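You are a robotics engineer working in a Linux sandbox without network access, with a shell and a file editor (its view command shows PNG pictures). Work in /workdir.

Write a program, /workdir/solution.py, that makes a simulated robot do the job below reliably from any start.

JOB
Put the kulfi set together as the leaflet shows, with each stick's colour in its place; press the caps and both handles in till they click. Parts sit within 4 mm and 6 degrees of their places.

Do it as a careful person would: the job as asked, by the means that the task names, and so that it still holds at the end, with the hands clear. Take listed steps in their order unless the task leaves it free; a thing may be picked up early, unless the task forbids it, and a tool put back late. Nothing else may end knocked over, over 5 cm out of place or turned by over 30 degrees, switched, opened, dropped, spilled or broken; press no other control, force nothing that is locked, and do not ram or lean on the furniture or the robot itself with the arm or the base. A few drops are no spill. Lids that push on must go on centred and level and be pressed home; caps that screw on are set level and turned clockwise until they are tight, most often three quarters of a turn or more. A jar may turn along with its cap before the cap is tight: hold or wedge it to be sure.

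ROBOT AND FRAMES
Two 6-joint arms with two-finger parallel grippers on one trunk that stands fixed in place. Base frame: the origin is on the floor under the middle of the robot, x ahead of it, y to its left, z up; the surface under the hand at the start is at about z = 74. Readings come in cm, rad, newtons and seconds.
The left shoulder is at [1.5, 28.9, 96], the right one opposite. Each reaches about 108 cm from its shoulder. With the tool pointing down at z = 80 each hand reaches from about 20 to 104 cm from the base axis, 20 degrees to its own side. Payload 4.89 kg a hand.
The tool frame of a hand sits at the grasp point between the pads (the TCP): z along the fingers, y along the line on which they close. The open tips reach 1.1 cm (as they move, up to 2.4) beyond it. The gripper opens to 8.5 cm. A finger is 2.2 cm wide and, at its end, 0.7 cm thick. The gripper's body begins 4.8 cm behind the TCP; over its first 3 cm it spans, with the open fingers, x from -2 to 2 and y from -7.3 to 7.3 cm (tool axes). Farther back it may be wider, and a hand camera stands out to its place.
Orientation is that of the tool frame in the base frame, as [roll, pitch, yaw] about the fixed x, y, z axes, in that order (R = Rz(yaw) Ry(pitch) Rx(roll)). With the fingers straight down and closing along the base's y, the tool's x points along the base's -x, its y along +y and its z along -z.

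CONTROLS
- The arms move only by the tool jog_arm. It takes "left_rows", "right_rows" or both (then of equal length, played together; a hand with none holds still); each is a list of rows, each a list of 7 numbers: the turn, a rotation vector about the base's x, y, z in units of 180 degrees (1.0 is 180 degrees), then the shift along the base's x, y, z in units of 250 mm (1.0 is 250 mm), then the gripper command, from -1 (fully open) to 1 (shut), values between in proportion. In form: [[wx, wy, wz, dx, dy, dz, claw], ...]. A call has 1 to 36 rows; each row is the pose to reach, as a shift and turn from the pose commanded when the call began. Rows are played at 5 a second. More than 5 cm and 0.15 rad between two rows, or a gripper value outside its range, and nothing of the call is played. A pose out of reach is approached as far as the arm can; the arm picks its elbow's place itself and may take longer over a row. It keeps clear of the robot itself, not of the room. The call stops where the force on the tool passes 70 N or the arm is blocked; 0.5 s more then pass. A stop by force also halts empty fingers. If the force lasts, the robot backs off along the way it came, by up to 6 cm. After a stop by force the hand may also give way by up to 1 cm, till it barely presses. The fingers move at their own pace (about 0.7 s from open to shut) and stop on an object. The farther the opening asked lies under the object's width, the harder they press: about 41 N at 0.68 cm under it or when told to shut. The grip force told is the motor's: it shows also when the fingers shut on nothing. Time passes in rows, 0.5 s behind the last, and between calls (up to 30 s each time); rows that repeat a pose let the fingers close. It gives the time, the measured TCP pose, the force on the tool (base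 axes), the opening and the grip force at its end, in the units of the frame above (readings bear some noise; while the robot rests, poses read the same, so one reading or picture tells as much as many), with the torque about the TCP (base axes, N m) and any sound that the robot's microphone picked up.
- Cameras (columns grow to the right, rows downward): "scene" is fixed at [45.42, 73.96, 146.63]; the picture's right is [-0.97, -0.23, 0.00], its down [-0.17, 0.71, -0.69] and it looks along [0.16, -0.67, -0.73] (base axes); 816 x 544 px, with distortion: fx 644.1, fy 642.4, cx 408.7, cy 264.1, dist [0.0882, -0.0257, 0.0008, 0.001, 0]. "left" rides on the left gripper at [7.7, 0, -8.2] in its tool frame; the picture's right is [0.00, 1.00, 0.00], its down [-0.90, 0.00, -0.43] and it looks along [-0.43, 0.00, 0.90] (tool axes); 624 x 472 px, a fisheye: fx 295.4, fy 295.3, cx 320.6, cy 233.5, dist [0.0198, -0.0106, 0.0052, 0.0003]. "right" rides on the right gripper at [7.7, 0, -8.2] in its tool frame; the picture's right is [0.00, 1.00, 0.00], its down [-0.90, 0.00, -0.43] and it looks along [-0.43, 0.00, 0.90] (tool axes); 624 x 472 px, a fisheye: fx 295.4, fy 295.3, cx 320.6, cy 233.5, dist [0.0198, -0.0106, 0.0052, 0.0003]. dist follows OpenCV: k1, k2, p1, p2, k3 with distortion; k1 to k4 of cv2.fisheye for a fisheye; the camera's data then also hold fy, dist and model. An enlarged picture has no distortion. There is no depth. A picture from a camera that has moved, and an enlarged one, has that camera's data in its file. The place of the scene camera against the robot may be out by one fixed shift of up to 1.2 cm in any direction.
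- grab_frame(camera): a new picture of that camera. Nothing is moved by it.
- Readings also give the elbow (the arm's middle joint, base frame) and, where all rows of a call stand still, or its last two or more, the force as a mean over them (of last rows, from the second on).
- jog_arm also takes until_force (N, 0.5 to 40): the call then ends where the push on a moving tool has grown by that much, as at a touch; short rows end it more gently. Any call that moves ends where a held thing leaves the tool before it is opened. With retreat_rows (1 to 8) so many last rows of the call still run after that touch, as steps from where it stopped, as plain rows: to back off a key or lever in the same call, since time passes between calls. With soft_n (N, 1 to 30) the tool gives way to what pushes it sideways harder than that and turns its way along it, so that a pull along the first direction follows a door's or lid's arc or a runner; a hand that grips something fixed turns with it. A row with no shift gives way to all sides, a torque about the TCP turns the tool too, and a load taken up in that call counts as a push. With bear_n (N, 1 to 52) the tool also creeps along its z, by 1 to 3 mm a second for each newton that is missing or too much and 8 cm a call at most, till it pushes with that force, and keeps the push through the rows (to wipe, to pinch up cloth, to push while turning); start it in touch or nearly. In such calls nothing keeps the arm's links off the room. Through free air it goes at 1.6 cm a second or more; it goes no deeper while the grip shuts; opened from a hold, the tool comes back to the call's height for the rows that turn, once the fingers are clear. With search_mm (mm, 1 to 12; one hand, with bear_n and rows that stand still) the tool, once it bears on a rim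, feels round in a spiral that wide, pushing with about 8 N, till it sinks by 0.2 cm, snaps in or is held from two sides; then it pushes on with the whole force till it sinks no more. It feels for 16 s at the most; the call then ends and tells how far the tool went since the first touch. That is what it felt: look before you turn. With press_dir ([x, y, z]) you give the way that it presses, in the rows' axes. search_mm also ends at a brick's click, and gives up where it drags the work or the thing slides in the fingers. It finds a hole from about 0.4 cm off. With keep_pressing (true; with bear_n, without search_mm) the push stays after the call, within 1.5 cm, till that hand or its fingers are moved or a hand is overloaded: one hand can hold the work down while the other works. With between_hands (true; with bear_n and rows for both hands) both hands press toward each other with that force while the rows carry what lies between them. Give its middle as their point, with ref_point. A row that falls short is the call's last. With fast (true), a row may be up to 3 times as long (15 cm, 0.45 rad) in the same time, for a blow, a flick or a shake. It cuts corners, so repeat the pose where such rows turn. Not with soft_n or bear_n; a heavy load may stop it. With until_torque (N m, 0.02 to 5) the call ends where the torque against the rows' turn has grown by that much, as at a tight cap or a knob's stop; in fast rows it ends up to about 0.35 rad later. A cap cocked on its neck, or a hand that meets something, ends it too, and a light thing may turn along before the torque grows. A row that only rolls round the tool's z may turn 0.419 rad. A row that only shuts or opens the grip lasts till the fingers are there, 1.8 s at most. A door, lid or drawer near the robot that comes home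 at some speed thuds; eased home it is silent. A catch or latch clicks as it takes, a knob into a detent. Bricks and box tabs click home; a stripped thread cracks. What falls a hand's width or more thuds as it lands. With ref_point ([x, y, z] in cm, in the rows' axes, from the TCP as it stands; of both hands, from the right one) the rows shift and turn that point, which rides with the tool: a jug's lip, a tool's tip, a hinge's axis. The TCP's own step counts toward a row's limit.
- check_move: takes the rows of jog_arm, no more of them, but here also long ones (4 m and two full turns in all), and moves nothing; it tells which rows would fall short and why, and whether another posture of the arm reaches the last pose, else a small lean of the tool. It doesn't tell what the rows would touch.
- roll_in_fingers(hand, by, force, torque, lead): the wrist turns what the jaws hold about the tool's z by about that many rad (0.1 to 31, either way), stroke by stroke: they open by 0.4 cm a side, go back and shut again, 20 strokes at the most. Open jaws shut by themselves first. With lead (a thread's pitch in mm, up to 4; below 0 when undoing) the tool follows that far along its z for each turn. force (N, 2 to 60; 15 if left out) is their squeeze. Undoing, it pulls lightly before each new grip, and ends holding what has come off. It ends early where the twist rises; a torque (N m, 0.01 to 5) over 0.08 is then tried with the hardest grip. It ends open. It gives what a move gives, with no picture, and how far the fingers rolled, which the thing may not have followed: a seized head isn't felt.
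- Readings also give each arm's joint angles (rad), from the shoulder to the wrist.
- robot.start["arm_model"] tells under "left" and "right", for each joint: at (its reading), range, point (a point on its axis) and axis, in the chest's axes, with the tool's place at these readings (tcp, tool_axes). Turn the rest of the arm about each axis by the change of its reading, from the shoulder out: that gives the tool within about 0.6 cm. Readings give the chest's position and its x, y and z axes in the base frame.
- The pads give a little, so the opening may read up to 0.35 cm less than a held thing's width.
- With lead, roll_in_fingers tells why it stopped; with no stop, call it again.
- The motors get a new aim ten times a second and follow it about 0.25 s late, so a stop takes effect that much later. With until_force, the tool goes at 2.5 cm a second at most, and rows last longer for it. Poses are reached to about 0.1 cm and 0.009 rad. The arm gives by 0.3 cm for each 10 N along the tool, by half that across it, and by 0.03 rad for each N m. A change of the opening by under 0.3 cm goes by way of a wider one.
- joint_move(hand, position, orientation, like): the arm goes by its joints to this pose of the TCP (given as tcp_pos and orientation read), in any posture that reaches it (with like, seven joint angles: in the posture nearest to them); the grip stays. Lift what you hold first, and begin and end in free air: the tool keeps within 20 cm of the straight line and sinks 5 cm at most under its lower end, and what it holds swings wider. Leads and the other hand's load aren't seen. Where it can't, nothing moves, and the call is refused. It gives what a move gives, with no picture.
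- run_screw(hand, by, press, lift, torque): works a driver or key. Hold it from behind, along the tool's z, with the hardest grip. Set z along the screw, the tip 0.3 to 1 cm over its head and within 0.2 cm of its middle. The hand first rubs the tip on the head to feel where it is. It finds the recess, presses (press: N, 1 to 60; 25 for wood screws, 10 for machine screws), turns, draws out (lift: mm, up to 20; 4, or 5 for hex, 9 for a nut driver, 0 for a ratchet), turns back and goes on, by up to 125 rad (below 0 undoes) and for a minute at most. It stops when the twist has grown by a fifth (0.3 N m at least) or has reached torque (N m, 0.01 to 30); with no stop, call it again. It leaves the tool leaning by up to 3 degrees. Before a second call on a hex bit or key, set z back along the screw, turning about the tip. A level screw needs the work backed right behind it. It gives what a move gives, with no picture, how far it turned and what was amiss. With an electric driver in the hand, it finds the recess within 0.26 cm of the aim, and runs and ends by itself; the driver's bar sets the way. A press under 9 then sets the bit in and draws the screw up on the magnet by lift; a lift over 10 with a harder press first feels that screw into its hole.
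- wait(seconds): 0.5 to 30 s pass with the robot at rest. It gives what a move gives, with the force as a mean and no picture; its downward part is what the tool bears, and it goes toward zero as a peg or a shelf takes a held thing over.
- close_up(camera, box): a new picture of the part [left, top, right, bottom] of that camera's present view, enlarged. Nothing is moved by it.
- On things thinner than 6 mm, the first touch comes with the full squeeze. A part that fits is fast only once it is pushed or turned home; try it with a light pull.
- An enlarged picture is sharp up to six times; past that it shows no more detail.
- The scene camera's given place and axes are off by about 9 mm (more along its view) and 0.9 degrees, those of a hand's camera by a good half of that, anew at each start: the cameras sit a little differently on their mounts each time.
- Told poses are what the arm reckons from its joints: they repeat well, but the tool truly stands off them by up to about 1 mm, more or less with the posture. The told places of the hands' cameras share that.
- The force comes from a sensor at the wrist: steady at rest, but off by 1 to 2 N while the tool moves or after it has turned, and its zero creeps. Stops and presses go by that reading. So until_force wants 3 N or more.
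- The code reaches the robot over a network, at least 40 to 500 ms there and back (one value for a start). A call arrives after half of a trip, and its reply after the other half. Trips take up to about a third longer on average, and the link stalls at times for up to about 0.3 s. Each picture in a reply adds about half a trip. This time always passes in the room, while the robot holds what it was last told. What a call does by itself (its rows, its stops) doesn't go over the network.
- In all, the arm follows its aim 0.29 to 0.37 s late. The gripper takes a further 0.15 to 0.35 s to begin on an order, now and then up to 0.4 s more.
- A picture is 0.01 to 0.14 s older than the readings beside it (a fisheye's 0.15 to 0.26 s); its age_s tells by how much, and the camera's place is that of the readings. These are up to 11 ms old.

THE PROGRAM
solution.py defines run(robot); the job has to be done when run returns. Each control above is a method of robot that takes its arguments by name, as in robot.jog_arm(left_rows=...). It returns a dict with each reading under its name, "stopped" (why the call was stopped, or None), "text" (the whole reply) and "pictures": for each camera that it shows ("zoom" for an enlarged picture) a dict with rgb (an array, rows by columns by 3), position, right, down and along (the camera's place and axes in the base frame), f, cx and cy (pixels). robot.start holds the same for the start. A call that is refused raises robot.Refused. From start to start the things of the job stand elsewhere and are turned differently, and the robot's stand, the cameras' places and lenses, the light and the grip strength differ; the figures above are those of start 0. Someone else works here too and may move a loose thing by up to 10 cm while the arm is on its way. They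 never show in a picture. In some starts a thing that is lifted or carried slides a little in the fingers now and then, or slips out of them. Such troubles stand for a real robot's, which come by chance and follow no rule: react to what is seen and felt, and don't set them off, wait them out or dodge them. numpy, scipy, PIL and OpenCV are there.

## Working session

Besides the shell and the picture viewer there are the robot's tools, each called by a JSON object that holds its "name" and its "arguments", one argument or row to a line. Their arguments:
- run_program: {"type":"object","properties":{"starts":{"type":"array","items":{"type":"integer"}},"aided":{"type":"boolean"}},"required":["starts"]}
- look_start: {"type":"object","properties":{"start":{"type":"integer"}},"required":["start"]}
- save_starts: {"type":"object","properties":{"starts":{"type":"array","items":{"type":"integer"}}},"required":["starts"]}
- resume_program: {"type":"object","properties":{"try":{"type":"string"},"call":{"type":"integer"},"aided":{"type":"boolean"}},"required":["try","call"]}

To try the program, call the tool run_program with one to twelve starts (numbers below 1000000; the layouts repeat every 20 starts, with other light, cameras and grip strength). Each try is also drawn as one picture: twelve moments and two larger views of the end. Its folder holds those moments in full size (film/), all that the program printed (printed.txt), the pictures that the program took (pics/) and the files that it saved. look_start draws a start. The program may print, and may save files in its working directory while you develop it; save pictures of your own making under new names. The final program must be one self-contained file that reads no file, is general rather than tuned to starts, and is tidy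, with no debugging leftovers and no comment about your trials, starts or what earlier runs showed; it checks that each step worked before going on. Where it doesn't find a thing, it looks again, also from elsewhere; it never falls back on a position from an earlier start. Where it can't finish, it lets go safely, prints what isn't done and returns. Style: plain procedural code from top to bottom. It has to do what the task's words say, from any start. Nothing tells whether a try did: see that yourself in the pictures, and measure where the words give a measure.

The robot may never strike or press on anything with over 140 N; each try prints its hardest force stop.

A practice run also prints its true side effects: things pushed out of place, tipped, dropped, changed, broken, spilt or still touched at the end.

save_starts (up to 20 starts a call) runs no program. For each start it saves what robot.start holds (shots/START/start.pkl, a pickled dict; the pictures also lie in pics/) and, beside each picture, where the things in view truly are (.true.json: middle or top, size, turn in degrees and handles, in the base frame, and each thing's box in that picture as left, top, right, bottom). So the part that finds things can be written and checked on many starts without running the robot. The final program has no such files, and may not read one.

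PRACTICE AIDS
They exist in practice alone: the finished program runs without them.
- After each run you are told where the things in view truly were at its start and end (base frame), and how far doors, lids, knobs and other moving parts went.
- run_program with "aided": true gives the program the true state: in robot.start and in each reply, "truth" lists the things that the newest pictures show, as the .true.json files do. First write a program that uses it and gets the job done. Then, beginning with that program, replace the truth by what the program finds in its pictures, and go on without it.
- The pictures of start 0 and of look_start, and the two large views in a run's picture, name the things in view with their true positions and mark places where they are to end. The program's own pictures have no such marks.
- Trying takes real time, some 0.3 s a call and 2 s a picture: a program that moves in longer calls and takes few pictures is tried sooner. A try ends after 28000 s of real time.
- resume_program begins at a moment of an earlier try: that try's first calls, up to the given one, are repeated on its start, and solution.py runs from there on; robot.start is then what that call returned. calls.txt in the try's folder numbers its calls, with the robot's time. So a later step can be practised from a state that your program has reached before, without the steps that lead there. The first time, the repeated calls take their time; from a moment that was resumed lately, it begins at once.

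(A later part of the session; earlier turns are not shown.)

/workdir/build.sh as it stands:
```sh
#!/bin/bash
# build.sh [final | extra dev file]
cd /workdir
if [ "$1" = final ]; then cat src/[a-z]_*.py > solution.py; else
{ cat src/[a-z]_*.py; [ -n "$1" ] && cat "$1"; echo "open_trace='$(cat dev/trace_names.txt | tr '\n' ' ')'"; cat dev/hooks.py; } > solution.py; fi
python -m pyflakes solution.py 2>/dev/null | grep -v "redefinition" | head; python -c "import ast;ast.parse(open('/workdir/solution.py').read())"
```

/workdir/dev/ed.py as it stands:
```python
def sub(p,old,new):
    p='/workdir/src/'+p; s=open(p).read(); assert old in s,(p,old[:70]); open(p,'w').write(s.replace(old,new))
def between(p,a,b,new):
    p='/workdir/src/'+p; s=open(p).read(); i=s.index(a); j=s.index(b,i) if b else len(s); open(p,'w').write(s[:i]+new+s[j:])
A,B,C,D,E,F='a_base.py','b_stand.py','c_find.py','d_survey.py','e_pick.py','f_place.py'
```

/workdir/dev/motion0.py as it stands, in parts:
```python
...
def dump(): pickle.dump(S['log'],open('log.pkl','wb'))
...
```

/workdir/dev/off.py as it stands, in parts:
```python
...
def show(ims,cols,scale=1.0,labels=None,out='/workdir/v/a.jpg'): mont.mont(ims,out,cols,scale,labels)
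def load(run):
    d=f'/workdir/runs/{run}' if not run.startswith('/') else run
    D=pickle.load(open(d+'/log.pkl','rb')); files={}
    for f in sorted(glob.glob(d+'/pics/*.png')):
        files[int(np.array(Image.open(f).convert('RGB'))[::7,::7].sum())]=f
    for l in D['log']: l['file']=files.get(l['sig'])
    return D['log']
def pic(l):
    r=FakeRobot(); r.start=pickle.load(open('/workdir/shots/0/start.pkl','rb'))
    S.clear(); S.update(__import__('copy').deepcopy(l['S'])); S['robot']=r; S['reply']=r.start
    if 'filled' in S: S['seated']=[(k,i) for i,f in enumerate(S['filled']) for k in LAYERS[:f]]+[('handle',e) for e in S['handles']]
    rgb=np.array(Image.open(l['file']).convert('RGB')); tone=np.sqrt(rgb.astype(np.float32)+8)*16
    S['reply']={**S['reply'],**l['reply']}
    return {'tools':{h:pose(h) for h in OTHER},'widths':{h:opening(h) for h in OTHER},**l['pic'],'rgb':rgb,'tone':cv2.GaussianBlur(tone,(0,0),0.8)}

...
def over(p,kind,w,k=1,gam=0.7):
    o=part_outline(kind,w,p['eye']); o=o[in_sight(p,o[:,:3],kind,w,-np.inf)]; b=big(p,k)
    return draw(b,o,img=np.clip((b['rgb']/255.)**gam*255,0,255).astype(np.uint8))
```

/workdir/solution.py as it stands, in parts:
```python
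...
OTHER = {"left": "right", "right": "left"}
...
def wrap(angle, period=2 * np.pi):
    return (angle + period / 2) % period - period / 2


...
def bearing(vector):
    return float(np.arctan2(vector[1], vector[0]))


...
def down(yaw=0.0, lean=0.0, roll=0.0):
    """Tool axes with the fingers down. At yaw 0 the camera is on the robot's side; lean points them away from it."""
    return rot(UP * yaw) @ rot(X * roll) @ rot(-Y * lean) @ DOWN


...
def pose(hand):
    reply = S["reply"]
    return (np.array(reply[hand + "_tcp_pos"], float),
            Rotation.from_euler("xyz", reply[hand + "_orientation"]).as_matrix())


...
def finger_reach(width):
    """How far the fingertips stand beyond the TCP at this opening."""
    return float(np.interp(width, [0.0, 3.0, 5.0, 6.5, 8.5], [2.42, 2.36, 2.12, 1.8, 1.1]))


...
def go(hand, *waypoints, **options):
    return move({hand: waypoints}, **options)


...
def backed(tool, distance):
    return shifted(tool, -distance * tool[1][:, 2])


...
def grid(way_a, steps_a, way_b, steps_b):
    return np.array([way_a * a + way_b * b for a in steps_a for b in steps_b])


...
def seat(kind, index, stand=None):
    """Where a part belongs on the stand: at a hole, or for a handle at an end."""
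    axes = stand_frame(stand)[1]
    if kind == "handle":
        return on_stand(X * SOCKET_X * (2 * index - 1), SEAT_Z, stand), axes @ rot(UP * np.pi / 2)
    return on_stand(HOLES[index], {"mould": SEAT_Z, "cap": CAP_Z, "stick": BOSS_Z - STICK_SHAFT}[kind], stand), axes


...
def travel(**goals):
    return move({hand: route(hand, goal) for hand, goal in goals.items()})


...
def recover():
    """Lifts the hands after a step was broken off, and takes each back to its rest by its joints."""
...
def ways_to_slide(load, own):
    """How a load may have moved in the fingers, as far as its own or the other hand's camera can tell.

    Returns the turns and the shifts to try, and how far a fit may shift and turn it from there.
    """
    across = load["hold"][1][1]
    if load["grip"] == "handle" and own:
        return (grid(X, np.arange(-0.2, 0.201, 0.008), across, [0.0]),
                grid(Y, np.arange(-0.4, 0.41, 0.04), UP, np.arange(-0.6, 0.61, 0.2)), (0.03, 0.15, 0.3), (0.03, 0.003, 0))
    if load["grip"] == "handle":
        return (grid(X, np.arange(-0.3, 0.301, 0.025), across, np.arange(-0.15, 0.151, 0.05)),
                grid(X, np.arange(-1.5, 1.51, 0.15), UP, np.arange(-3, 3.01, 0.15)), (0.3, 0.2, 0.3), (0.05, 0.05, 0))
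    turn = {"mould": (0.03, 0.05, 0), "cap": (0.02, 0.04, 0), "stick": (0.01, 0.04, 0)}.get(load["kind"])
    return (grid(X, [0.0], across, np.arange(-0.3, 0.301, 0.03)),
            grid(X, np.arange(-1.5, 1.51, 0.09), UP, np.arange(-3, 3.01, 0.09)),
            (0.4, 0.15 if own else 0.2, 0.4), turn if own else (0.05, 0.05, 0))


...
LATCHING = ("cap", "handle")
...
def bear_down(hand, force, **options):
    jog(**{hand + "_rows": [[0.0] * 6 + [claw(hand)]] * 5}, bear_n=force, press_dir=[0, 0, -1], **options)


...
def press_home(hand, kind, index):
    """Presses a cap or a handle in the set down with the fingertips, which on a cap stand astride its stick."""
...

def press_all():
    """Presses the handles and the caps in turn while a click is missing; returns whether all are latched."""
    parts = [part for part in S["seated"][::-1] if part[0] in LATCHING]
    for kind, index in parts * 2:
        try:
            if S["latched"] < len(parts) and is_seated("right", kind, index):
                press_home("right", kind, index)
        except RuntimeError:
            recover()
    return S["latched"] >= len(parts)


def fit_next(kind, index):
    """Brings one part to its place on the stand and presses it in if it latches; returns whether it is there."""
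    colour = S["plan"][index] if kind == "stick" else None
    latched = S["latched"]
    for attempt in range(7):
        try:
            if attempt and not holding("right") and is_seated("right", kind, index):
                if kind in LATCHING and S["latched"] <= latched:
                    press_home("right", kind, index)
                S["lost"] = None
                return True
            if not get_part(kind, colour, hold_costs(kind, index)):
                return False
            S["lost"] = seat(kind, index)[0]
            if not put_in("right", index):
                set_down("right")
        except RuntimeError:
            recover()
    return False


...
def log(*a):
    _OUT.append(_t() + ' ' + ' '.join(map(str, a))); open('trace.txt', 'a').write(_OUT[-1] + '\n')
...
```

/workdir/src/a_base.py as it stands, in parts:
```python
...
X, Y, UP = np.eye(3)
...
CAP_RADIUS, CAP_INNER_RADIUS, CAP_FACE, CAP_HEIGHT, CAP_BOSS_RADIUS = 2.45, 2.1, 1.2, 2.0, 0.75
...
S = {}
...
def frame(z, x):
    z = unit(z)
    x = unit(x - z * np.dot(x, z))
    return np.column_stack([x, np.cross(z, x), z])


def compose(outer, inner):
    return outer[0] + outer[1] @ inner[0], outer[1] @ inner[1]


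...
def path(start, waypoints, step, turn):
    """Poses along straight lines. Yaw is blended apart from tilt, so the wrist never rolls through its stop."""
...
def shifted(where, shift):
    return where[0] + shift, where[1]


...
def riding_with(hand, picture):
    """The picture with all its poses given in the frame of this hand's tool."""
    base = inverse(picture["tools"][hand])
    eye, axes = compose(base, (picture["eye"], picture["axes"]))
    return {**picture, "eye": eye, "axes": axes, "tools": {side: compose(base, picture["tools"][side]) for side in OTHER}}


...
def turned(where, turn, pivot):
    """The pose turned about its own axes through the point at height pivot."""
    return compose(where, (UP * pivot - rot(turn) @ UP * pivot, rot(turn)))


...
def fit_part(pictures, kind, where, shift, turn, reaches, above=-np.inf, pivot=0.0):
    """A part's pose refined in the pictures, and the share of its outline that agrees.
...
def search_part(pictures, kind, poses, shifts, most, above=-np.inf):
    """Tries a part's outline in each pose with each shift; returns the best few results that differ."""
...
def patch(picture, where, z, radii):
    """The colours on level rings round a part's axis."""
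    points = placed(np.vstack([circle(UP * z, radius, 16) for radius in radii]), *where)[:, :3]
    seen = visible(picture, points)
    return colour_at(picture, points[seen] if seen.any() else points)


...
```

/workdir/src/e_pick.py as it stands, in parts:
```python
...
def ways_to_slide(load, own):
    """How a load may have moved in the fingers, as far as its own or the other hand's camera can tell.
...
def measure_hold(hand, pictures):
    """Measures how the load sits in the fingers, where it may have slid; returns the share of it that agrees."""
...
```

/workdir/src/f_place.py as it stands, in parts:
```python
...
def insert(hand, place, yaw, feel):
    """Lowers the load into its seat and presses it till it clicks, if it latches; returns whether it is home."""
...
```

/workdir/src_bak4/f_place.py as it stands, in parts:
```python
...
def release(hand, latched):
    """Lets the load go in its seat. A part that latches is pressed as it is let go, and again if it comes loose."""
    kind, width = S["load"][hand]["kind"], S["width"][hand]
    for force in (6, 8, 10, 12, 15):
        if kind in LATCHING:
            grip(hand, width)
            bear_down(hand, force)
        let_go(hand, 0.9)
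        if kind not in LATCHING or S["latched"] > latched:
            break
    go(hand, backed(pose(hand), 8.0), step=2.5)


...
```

```bash
cd /workdir; grep "take (right cap" runs/024_start58/trace.txt | cut -c1-140; python - <<'E'
import sys; sys.path.insert(0,'dev')
from off import *
L=load('024_start58'); ims=[]
H={67:([-0.64,0.06,2.68],[0.31,0.001,-0.951]),69:([-0.33,0.21,2.22],[0.311,0.001,-0.95]),71:([-0.016,0.28,1.904],[0.045,0.002,-0.999])}
for n in (67,69,71):
    p=pic(L[n]); h=(np.array(H[n][0]),frame(np.array(H[n][1]),X))
    ims.append(over(p,'cap',compose(p['tools']['right'],h)))
ims.append(pic(L[65])['rgb'])
show(ims,2,0.9)
E
```

```text
[451 #221] take (right cap cap ([86.3, -32.07, 73.95] z[0.0, 0.0, 1.0])) -> True {cap cap ([0.01, 0.0, 2.49] z[0.004, -0.0, -1.0]) 4.83}
[485 #238] take (right cap cap ([80.67, -12.02, 73.95] z[0.0, 0.0, 1.0])) -> True {cap cap ([0.04, -0.0, 2.47] z[0.002, 0.0, -1.0]) 4.71}
[555 #272] take (right cap cap ([86.48, -42.67, 73.95] z[0.0, 0.0, 1.0])) -> True {cap cap ([-0.01, -0.0, 2.45] z[-0.006, 0.0, -1.0]) 4.81}
[591 #289] take (right cap cap ([50.91, -54.02, 73.95] z[0.0, 0.0, 1.0])) -> True {cap cap ([0.35, -0.0, 2.72] z[-0.291, 0.0, -0.957]) 4.71}
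[626 #306] take (right cap cap ([76.96, -22.14, 74.35] z[0.0, 0.0, 1.0])) -> True {cap cap ([-0.01, 0.0, 2.46] z[0.002, -0.0, -1.0]) 4.81}
[661 #323] take (right cap cap ([73.92, -55.17, 73.95] z[0.0, 0.0, 1.0])) -> True {cap cap ([0.48, 0.0, 2.88] z[-0.429, -0.0, -0.903]) 4.53}
```

View /workdir/v/a.jpg

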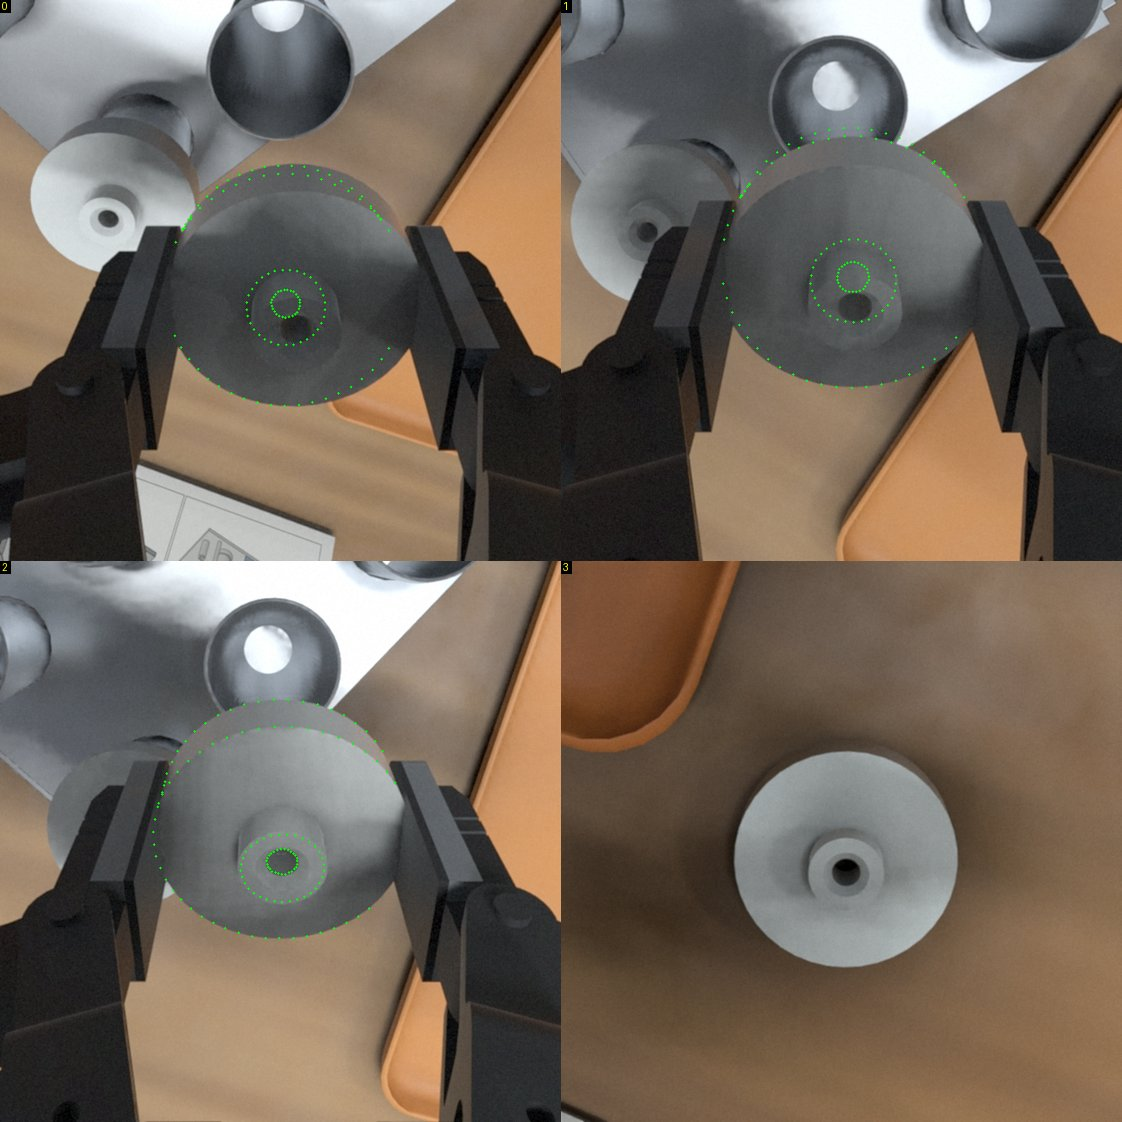

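```bash
cd /workdir; cat > dev/t40.py <<'E'
import sys; sys.path.insert(0,'dev')
from off import *
import copy
items=[]
for d in sorted(glob.glob('runs/016_*')+glob.glob('runs/020_*')+glob.glob('runs/024_*')):
    L=load(d[5:])
    for n,l in enumerate(L):
        ld=l['S']['load']['right']
        if 'view_load' in l['who'] and ld and ld['kind']=='cap': items.append((d[5:],n,l))
pickle.dump(items,open('/tmp/capitems.pkl','wb')); print(len(items))
E
python dev/t40.py; cat > dev/t41.py <<'E'
import sys; sys.path.insert(0,'dev')
from off import *
from multiprocessing import Pool
items=pickle.load(open('/tmp/capitems.pkl','rb'))
def one(it):
    run,n,l=it; p=pic(l); h0=S['load']['right']['hold']
    sh=measure_hold('right',[p]); h=S['load']['right']['hold']
    a=h0[0]+h0[1][:,2]*0.6; b=h[0]+h[1][:,2]*0.6
    return run,n,sh,b-a,h[1][:,2]-h0[1][:,2],float(np.median(patch(p,compose(p['tools']['right'],h),CAP_FACE,(1.5,2.0))))
with Pool(8) as P: R=P.map(one,items)
sh=np.array([r[2] for r in R]); print('share q',np.quantile(sh,[0,.05,.1,.25,.5]).round(2))
D=np.array([np.r_[r[3],r[4][:2]] for r in R]); print('median',np.median(D,0),'mad',1.48*np.median(abs(D-np.median(D,0)),0))
for r in R:
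    if r[2]<0.6 or np.linalg.norm(r[3])>0.45 or np.linalg.norm(r[4])>0.06: print(r[0],r[1],'%.2f'%r[2],r[3].round(2),r[4][:2].round(2),int(r[5]))
E
nproc; time python dev/t41.py
```

```text
170
2
share q [0.41 0.7  0.72 0.74 0.79]
median [-0.061  0.007  0.027 -0.008  0.001] mad [0.099 0.165 0.046 0.004 0.003]
020_start32 68 0.89 [-0.43 -0.04  0.26] [ 0.06 -0.01] 101
024_start46 56 0.77 [ 0.04 -0.18 -0.43] [-0.02 -0.  ] 50
024_start58 67 0.41 [-0.5   0.06  0.24] [0.31 0.  ] 42
024_start58 69 0.43 [ 0.31  0.15 -0.46] [0. 0.] 54
024_start58 71 0.68 [ 0.15  0.07 -0.34] [-0.27  0.  ] 81
024_start58 87 0.78 [-0.5   0.21  0.33] [ 0.01 -0.  ] 156
real	3m38.449s
user	6m55.863s
sys	0m13.471s
```

```bash
cd /workdir; cat > dev/t42.py <<'E'
import sys; sys.path.insert(0,'dev')
from off import *
items=pickle.load(open('/tmp/capitems.pkl','rb')); ims=[]
for run,n,l in items:
    if (run,n) not in (('024_start58',67),): continue
    p=pic(l); load_=S['load']['right']; hold=load_['hold']; P=[riding_with('right',p)]
    turns,shifts,shift,turn=ways_to_slide(load_,True)
    b=fit_part(P,'cap',hold,np.minimum(shift,(0.2,0.2,0.1)),turn,(0.4,0.25,0.15,0.1),pivot=0.6); print('first',b[0][0],b[0][1][:,2],b[1]); ims.append(over(P[0],'cap',b[0],gam=0.5))
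    for st in search_part(P,'cap',[turned(hold,v,0.6) for v in turns],shifts,5):
        o=fit_part(P,'cap',st,shift,turn,(0.2,0.15,0.1,0.06,0.06),pivot=0.6); print(st[0],st[1][:,2],'->',o[0][0],o[0][1][:,2],o[1])
    for dy in (0.1,0.2,0.3):
      for dz in (0,-0.3,0.3):
        o=fit_part(P,'cap',shifted(hold,Y*dy+UP*dz),shift,turn,(0.4,0.2,0.15,0.1,0.06,0.06),pivot=0.6); print(dy,dz,'->',o[0][0],o[0][1][:,2],o[1])
    ims.append(over(P[0],'cap',o[0],gam=0.5)); print(S['mount']['right'])
show(ims,2,1.0)
E
python dev/t42.py; grep "measure_hold (right" runs/024_start58/trace.txt | cut -c1-130
```

```text
first [-0.019  0.069  2.471] [ 0.009  0.003 -1.   ] 0.20083212852478027
[-0.65  -0.     2.682] [ 0.297  0.    -0.955] -> [-0.643  0.057  2.678] [ 0.31   0.001 -0.951] 0.4092256426811218
[-0.975 -0.     3.861] [ 0.24   0.    -0.971] -> [-0.887  0.066  3.756] [ 0.25   0.    -0.968] 0.35283172130584717
[-1.28  -0.     4.122] [ 0.297  0.    -0.955] -> [-1.248 -0.025  4.144] [ 0.305 -0.002 -0.952] 0.24348460137844086
[ 0.515 -0.     0.882] [-0.294  0.    -0.956] -> [ 0.557 -0.007  0.797] [-0.293 -0.003 -0.956] 0.3295000195503235
[ 0.698 -0.     0.272] [ 0.151  0.    -0.988] -> [ 0.666 -0.017  0.287] [ 0.154  0.    -0.988] 0.34275123476982117
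0.1 0 -> [-0.147  0.123  2.617] [ 0.012  0.    -1.   ] 0.2618142366409302
0.1 -0.3 -> [-0.041  0.227  1.934] [ 0.049  0.002 -0.999] 0.7255179286003113
0.1 0.3 -> [0.227 0.217 2.527] [ 0.016  0.001 -1.   ] 0.3610284626483917
0.2 0 -> [-0.165  0.139  2.642] [ 0.01  -0.003 -1.   ] 0.2796974182128906
0.2 -0.3 -> [-0.04   0.228  1.932] [ 0.049  0.002 -0.999] 0.7252872586250305
0.2 0.3 -> [0.219 0.234 2.542] [ 0.014  0.    -1.   ] 0.3054569959640503
0.3 0 -> [0.138 0.285 2.56 ] [ 0.013 -0.003 -1.   ] 0.2264302372932434
0.3 -0.3 -> [-0.04   0.229  1.931] [ 0.049  0.002 -0.999] 0.7252567410469055
0.3 0.3 -> [0.228 0.246 2.529] [ 0.014 -0.003 -1.   ] 0.3162710964679718
[-0.334  0.275 -0.147  0.004 -0.002  0.   ]
[141 #75] measure_hold (right (<pic 32>)) -> 0.83 {mould mould ([0.01, 0.24, 8.68] z[-0.005, 0.002, -1.0]) 3.96}
[198 #101] measure_hold (right (<pic 37>)) -> 0.86 {mould mould ([0.01, 0.23, 8.62] z[0.003, 0.001, -1.0]) 4.00}
[252 #127] measure_hold (right (<pic 42>)) -> 0.89 {mould mould ([0.03, 0.24, 8.72] z[-0.001, -0.0, -1.0]) 4.05}
[308 #153] measure_hold (right (<pic 47>)) -> 0.83 {mould mould ([-0.04, 0.23, 8.68] z[-0.003, 0.001, -1.0]) 3.91}
[363 #179] measure_hold (right (<pic 52>)) -> 0.85 {mould mould ([0.04, 0.32, 8.65] z[0.003, -0.008, -1.0]) 3.89}
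[422 #208] measure_hold (right (<pic 59>)) -> 0.90 {mould mould ([0.06, 0.22, 8.73] z[0.004, -0.001, -1.0]) 4.00}
[457 #225] measure_hold (right (<pic 63>)) -> 0.73 {cap cap ([-0.14, 0.25, 2.55] z[-0.008, -0.002, -1.0]) 4.83}
[490 #242] measure_hold (right (<pic 67>)) -> 0.41 {cap cap ([-0.64, 0.06, 2.68] z[0.31, 0.001, -0.951]) 4.71}
[505 #250] measure_hold (right (<pic 69>)) -> 0.43 {cap cap ([-0.33, 0.21, 2.22] z[0.311, 0.001, -0.95]) 4.71}
[524 #259] measure_hold (right (<pic 71>)) -> 0.68 {cap cap ([-0.016, 0.28, 1.904] z[0.045, 0.002, -0.999]) 4.71}
[561 #276] measure_hold (right (<pic 75>)) -> 0.77 {cap cap ([-0.12, 0.23, 2.5] z[-0.019, 0.003, -1.0]) 4.81}
[598 #293] measure_hold (right (<pic 79>)) -> 0.84 {cap cap ([0.11, 0.22, 2.78] z[-0.3, 0.001, -0.954]) 4.71}
[631 #310] measure_hold (right (<pic 83>)) -> 0.69 {cap cap ([-0.1, 0.21, 2.54] z[-0.009, 0.001, -1.0]) 4.81}
[668 #327] measure_hold (right (<pic 87>)) -> 0.78 {cap cap ([-0.02, 0.21, 3.21] z[-0.418, -0.0, -0.908]) 4.53}
[700 #344] measure_hold (right (<pic 91>)) -> 0.85 {stick stick ([0.21, 0.18, 10.2] z[-0.024, 0.005, -1.0]) 1.31}
[702 #346] measure_hold (right (<pic 92>)) -> 0.92 {stick stick ([0.21, 0.22, 10.22] z[-0.025, 0.005, -1.0]) 1.31}
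[735 #363] measure_hold (right (<pic 96>)) -> 0.88 {stick stick ([-0.13, 0.19, 10.12] z[0.004, 0.004, -1.0]) 1.29}
[738 #365] measure_hold (right (<pic 97>)) -> 0.83 {stick stick ([-0.15, 0.23, 10.13] z[0.004, 0.005, -1.0]) 1.29}
[771 #382] measure_hold (right (<pic 101>)) -> 0.89 {stick stick ([-0.35, 0.14, 10.08] z[0.026, 0.005, -1.0]) 1.29}
[774 #384] measure_hold (right (<pic 102>)) -> 0.88 {stick stick ([-0.35, 0.23, 10.11] z[0.025, 0.004, -1.0]) 1.29}
[806 #401] measure_hold (right (<pic 106>)) -> 0.84 {stick stick ([0.06, 0.19, 10.17] z[-0.009, 0.004, -1.0]) 1.29}
[809 #403] measure_hold (right (<pic 107>)) -> 0.87 {stick stick ([0.04, 0.23, 10.18] z[-0.01, 0.005, -1.0]) 1.29}
[842 #420] measure_hold (right (<pic 111>)) -> 0.86 {stick stick ([0.01, 0.19, 10.16] z[-0.001, 0.005, -1.0]) 1.29}
[844 #422] measure_hold (right (<pic 112>)) -> 0.82 {stick stick ([-0.01, 0.23, 10.17] z[-0.002, 0.004, -1.0]) 1.29}
[881 #441] measure_hold (right (<pic 117>)) -> 0.87 {stick stick ([-0.17, 0.18, 10.14] z[0.01, 0.004, -1.0]) 1.29}
[884 #443] measure_hold (right (<pic 118>)) -> 0.87 {stick stick ([-0.25, 0.19, 10.12] z[0.01, 0.003, -1.0]) 1.29}
[919 #462] measure_hold (right (<pic 123>)) -> 0.63 {handle handle ([-0.1, -0.65, 12.08] z[0.002, 0.079, -0.997]) 1.36}
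[923 #464] measure_hold (right (<pic 124>)) -> 0.69 {handle handle ([-0.11, -0.62, 12.18] z[0.003, 0.07, -0.998]) 1.36}
[959 #483] measure_hold (right (<pic 129>)) -> 0.68 {handle handle ([-0.04, -0.62, 12.14] z[0.001, 0.074, -0.997]) 1.36}
[962 #485] measure_hold (right (<pic 130>)) -> 0.72 {handle handle ([-0.06, -0.59, 12.29] z[0.001, 0.066, -0.998]) 1.36}
```

View /workdir/v/a.jpg

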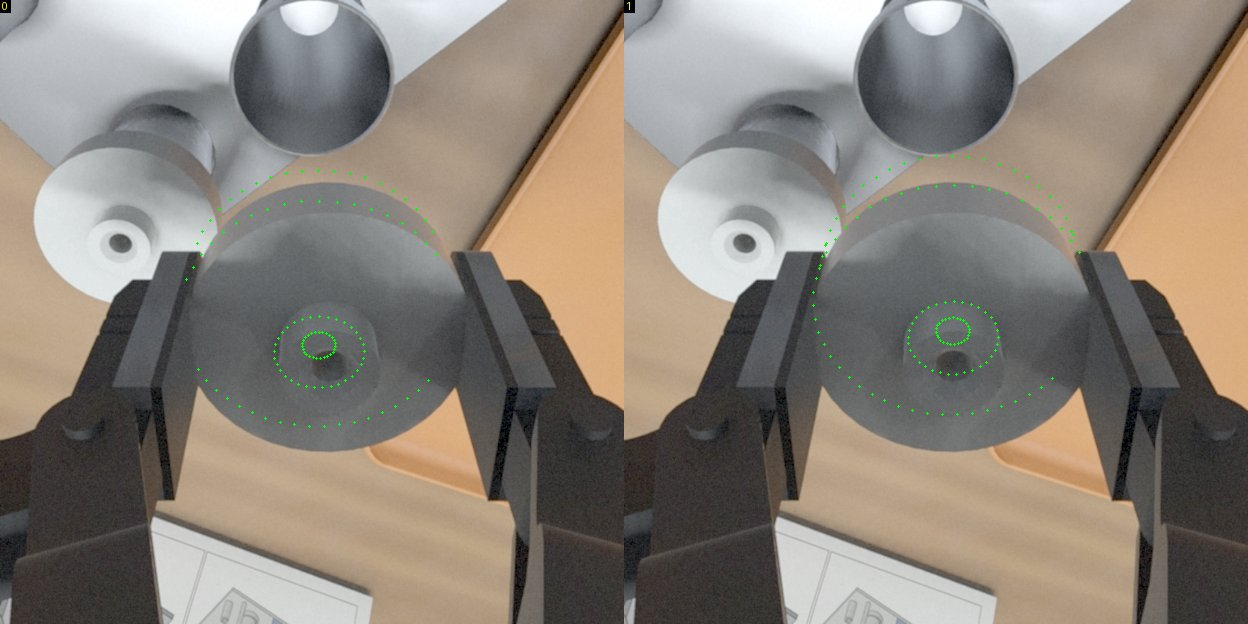

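```bash
cd /workdir; python - <<'E'
import sys; sys.path.insert(0,'dev')
from ed import *
sub(E,'''    return (grid(X, [0.0], across, np.arange(-0.3, 0.301, 0.03)),
            grid(X, np.arange(-1.5, 1.51, 0.09), UP, np.arange(-3, 3.01, 0.09)),
            (0.4, 0.15 if own else 0.2, 0.4), turn if own else (0.05, 0.05, 0))''','''    slides = grid(X, np.arange(-1.5, 1.51, 0.09), UP, np.arange(-3, 3.01, 0.09))
    return (grid(X, [0.0], across, np.arange(-0.3, 0.301, 0.03)), np.vstack([slides + Y * y for y in (-0.2, 0.0, 0.2)]),
            (0.4, 0.15 if own else 0.2, 0.4), turn if own else (0.05, 0.05, 0))''')
sub(F,'''def press_all():''','''def press_till(count, kind, index):
    """Presses a part home until count parts are latched, a few times at the most."""
    for _ in range(5):
        if S["latched"] < count:
            press_home("right", kind, index)


def press_all():''')
sub(F,'''                press_home("right", kind, index)
        except RuntimeError:
            recover()
    return S["latched"] >= len(parts)''','''                latched = S["latched"]
                press_home("right", kind, index)
                press_till(latched, kind, index)
        except RuntimeError:
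            recover()
    return S["latched"] >= len(parts)''')
sub(F,'''                if kind in LATCHING and S["latched"] <= latched:
                    press_home("right", kind, index)
''','''                if kind in LATCHING:
                    press_till(latched + 1, kind, index)
''')
E
python dev/lint.py
cat > dev/x5.py <<'E'
def run(robot):
    import pickle
    D = pickle.load(open('/workdir/runs/024_start54/log.pkl', 'rb')); first = pickle.load(open('/workdir/shots/0/start.pkl', 'rb'))
    S.clear(); S.update(D['S']); S.update(robot=robot, reply=robot.start, lens={h: first['pictures'][h] for h in OTHER})
    robot.start = {**robot.start, 'arm_model': D['arm']}
    out = []
    def press(index, yaw, lift, force):
        top = seat('handle', index)[0] + UP * 12.2; ev = ''
        tool = backed((top, down(yaw)), finger_reach(0)); S['width']['right'] = 0.0
        travel(right=shifted(tool, UP * 4))
        go('right', shifted(tool, UP * 1.0), step=0.5)
        go('right', shifted(tool, -0.6 * UP), step=0.1, until_force=4); ev += str(S['reply'].get('heard') or '-') + ' '
        bear_down('right', force); ev += str(S['reply'].get('heard') or '-') + ' '; F = S['reply']['right_ft_force']
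        go('right', shifted(pose('right'), UP * 2), step=lift); ev += str(S['reply'].get('heard') or '-')
        print('yaw %.2f lift %.1f force %d' % (yaw, lift, force), F, ev, S['latched'])
    along = wrap(bearing(seat('handle', 1)[1][:, 0]), np.pi)
    for yaw in (0.46, along, along + np.pi / 2):
        for lift, force in ((0.8, 9), (0.8, 9), (0.15, 9), (0.15, 9), (2.0, 9), (2.0, 9), (0.8, 4), (0.8, 4)):
            press(1, yaw, lift, force)
E
./build.sh dev/x5.py; grep -n "x5\|^def run" solution.py | head; (time python dev/t41.py) > /tmp/t41.txt 2>&1 &
```

```text
unused globals ['WIRE_RADIUS']
lines 2007 longest 135
2003:def run(robot):
2008:def run(robot):
2083:def run(robot):
```

{"name": "resume_program", "arguments": {
  "try": "024_start54",
  "call": 526
}}

```text
start 54: the program ran to its end; ended at 1244 s after 120 calls; force stops 0; side effects: none; picture: runs/025_start54/film.png
truly, at the start (base frame, cm): kulfi stand middle [76.3, 3.0, 76.8], turned -96.0 degrees; kulfi mould middle [57.9, 45.0, 79.0], turned -86.0 degrees; kulfi stick middle [64.6, -21.1, 79.7], turned -90.0 degrees; kulfi mould middle [58.5, 36.0, 79.0], turned -86.0 degrees; kulfi stick middle [58.1, -15.4, 79.7], turned -90.0 degrees; kulfi mould middle [59.2, 27.0, 79.0], turned -86.0 degrees; kulfi stick middle [58.2, -26.5, 79.7], turned -90.0 degrees; kulfi mould middle [67.9, 45.7, 79.0], turned -86.0 degrees; kulfi stick middle [64.6, -15.4, 79.7], turned -90.0 degrees; kulfi mould middle [68.5, 36.7, 79.0], turned -86.0 degrees; kulfi stick middle [58.2, -21.0, 79.7], turned -90.0 degrees; kulfi mould middle [69.1, 27.7, 79.0], turned -86.0 degrees; kulfi stick middle [64.6, -26.6, 79.7], turned -90.0 degrees; mould cap middle [58.4, 11.2,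 75.0], turned 58.0 degrees; mould cap middle [73.7, -16.5, 75.4], turned 8.0 degrees; mould cap middle [98.4, -31.0, 75.0], turned -30.0 degrees
truly, at the end (base frame, cm): kulfi stand middle [76.3, 3.0, 76.8], turned -96.0 degrees; kulfi mould middle [79.5, -3.6, 79.4], turned -144.0 degrees; kulfi stick middle [72.5, 3.4, 83.5], turned -75.0 degrees; kulfi mould middle [80.7, 9.1, 79.4], turned -158.0 degrees; kulfi stick middle [80.2, 2.7, 83.5], turned -87.0 degrees; kulfi mould middle [80.1, 2.7, 79.4], turned -159.0 degrees; kulfi stick middle [79.5, -3.6, 83.5], turned -123.0 degrees; kulfi mould middle [73.1, 9.9, 79.4], turned -150.0 degrees; kulfi stick middle [73.1, 9.9, 83.5], turned -77.0 degrees; kulfi mould middle [72.5, 3.4, 79.4], turned -152.0 degrees; kulfi stick middle [80.8, 9.1, 83.5], turned -80.0 degrees; kulfi mould middle [71.9, -2.9, 79.4], turned -158.0 degrees; kulfi stick middle [71.9, -2.9, 83.5], turned -96.0 degrees; mould cap middle [80.1, 2.7, 84.2], turned 52.0 degrees; mould cap middle [73.1, 9.9, 84.2], turned -57.0 degrees; mould cap middle [79.5, -3.6, 84.2], turned -2.0 degrees
yaw 0.46 lift 0.8 force 9 [-1.9, -3.6, 7.9] snap - - 8
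yaw 0.46 lift 0.8 force 9 [-1.8, -0.9, 8.5] - - - 8
yaw 0.46 lift 0.1 force 9 [-2.2, -0.3, 8.2] - - - 8
yaw 0.46 lift 0.1 force 9 [-1.6, -0.9, 7.9] - - - 8
yaw 0.46 lift 2.0 force 9 [-1.5, -0.4, 7.4] pop snap - 8
yaw 0.46 lift 2.0 force 9 [-1.2, -1.1, 8.0] - - - 8
yaw 0.46 lift 0.8 force 4 [-1.4, 0.3, 4.2] - - - 8
yaw 0.46 lift 0.8 force 4 [-0.9, -0.1, 4.7] - - - 8
yaw -0.10 lift 0.8 force 9 [-1.8, -0.6, 9.2] - - - 8
yaw -0.10 lift 0.8 force 9 [-2.9, -1.1, 9.8] - - - 8
yaw -0.10 lift 0.1 force 9 [-1.9, -0.7, 9.5] - - - 8
yaw -0.10 lift 0.1 force 9 [-1.3, -0.6, 8.1] pop snap - 8
yaw -0.10 lift 2.0 force 9 [-1.2, -1.4, 9.9] - - - 8
yaw -0.10 lift 2.0 force 9 [-1.7, -0.5, 9.5] - - - 8
yaw -0.10 lift 0.8 force 4 [-0.5, -0.5, 4.2] - - - 8
yaw -0.10 lift 0.8 force 4 [-0.6, -0.8, 4.1] - - - 8
yaw 1.47 lift 0.8 force 9 [-1.8, -0.7, 8.3] - - - 8
yaw 1.47 lift 0.8 force 9 [-1.4, -0.7, 9.6] - - - 8
yaw 1.47 lift 0.1 force 9 [-1.9, -0.9, 7.8] - - - 8
yaw 1.47 lift 0.1 force 9 [-1.5, -1.8, 9.8] pop snap - 8
yaw 1.47 lift 2.0 force 9 [-2.2, -1.2, 9.4] - - - 8
yaw 1.47 lift 2.0 force 9 [-2.8, -1.6, 9.7] - - - 8
yaw 1.47 lift 0.8 force 4 [-0.3, 0.0, 4.0] - - - 8
yaw 1.47 lift 0.8 force 4 [-0.3, 0.5, 3.5] - - - 8
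END sim 1244 real 322 cpu 1 pics 0 20 latched 8
```

```bash
cd /workdir && cat /tmp/t41.txt | tail -30; cat build.sh; wc -l src/*.py
```

```text
share q [0.67 0.71 0.72 0.74 0.78]
median [-0.061  0.007  0.026 -0.008  0.001] mad [0.096 0.167 0.045 0.004 0.003]
020_start32 68 0.89 [-0.43 -0.04  0.26] [ 0.06 -0.01] 101
024_start58 67 0.75 [-0.06  0.23 -0.53] [0.05 0.  ] 41
024_start58 69 0.75 [ 0.36  0.19 -0.87] [-0.28 -0.  ] 48
024_start58 71 0.68 [ 0.15  0.07 -0.34] [-0.27  0.  ] 81
024_start58 87 0.75 [-0.47  0.23  0.3 ] [ 0. -0.] 150

real	7m46.042s
user	14m40.626s
sys	0m33.096s
#!/bin/bash
# build.sh [final | extra dev file]
cd /workdir
if [ "$1" = final ]; then cat src/[a-z]_*.py > solution.py; else
{ cat src/[a-z]_*.py; [ -n "$1" ] && cat "$1"; echo "open_trace='$(cat dev/trace_names.txt | tr '\n' ' ')'"; cat dev/hooks.py; } > solution.py; fi
python -m pyflakes solution.py 2>/dev/null | grep -v "redefinition" | head; python -c "import ast;ast.parse(open('/workdir/solution.py').read())"
  676 src/a_base.py
  120 src/b_stand.py
  204 src/c_find.py
  342 src/d_survey.py
  361 src/e_pick.py
  276 src/f_place.py
   28 src/z_run.py
 2007 total
```

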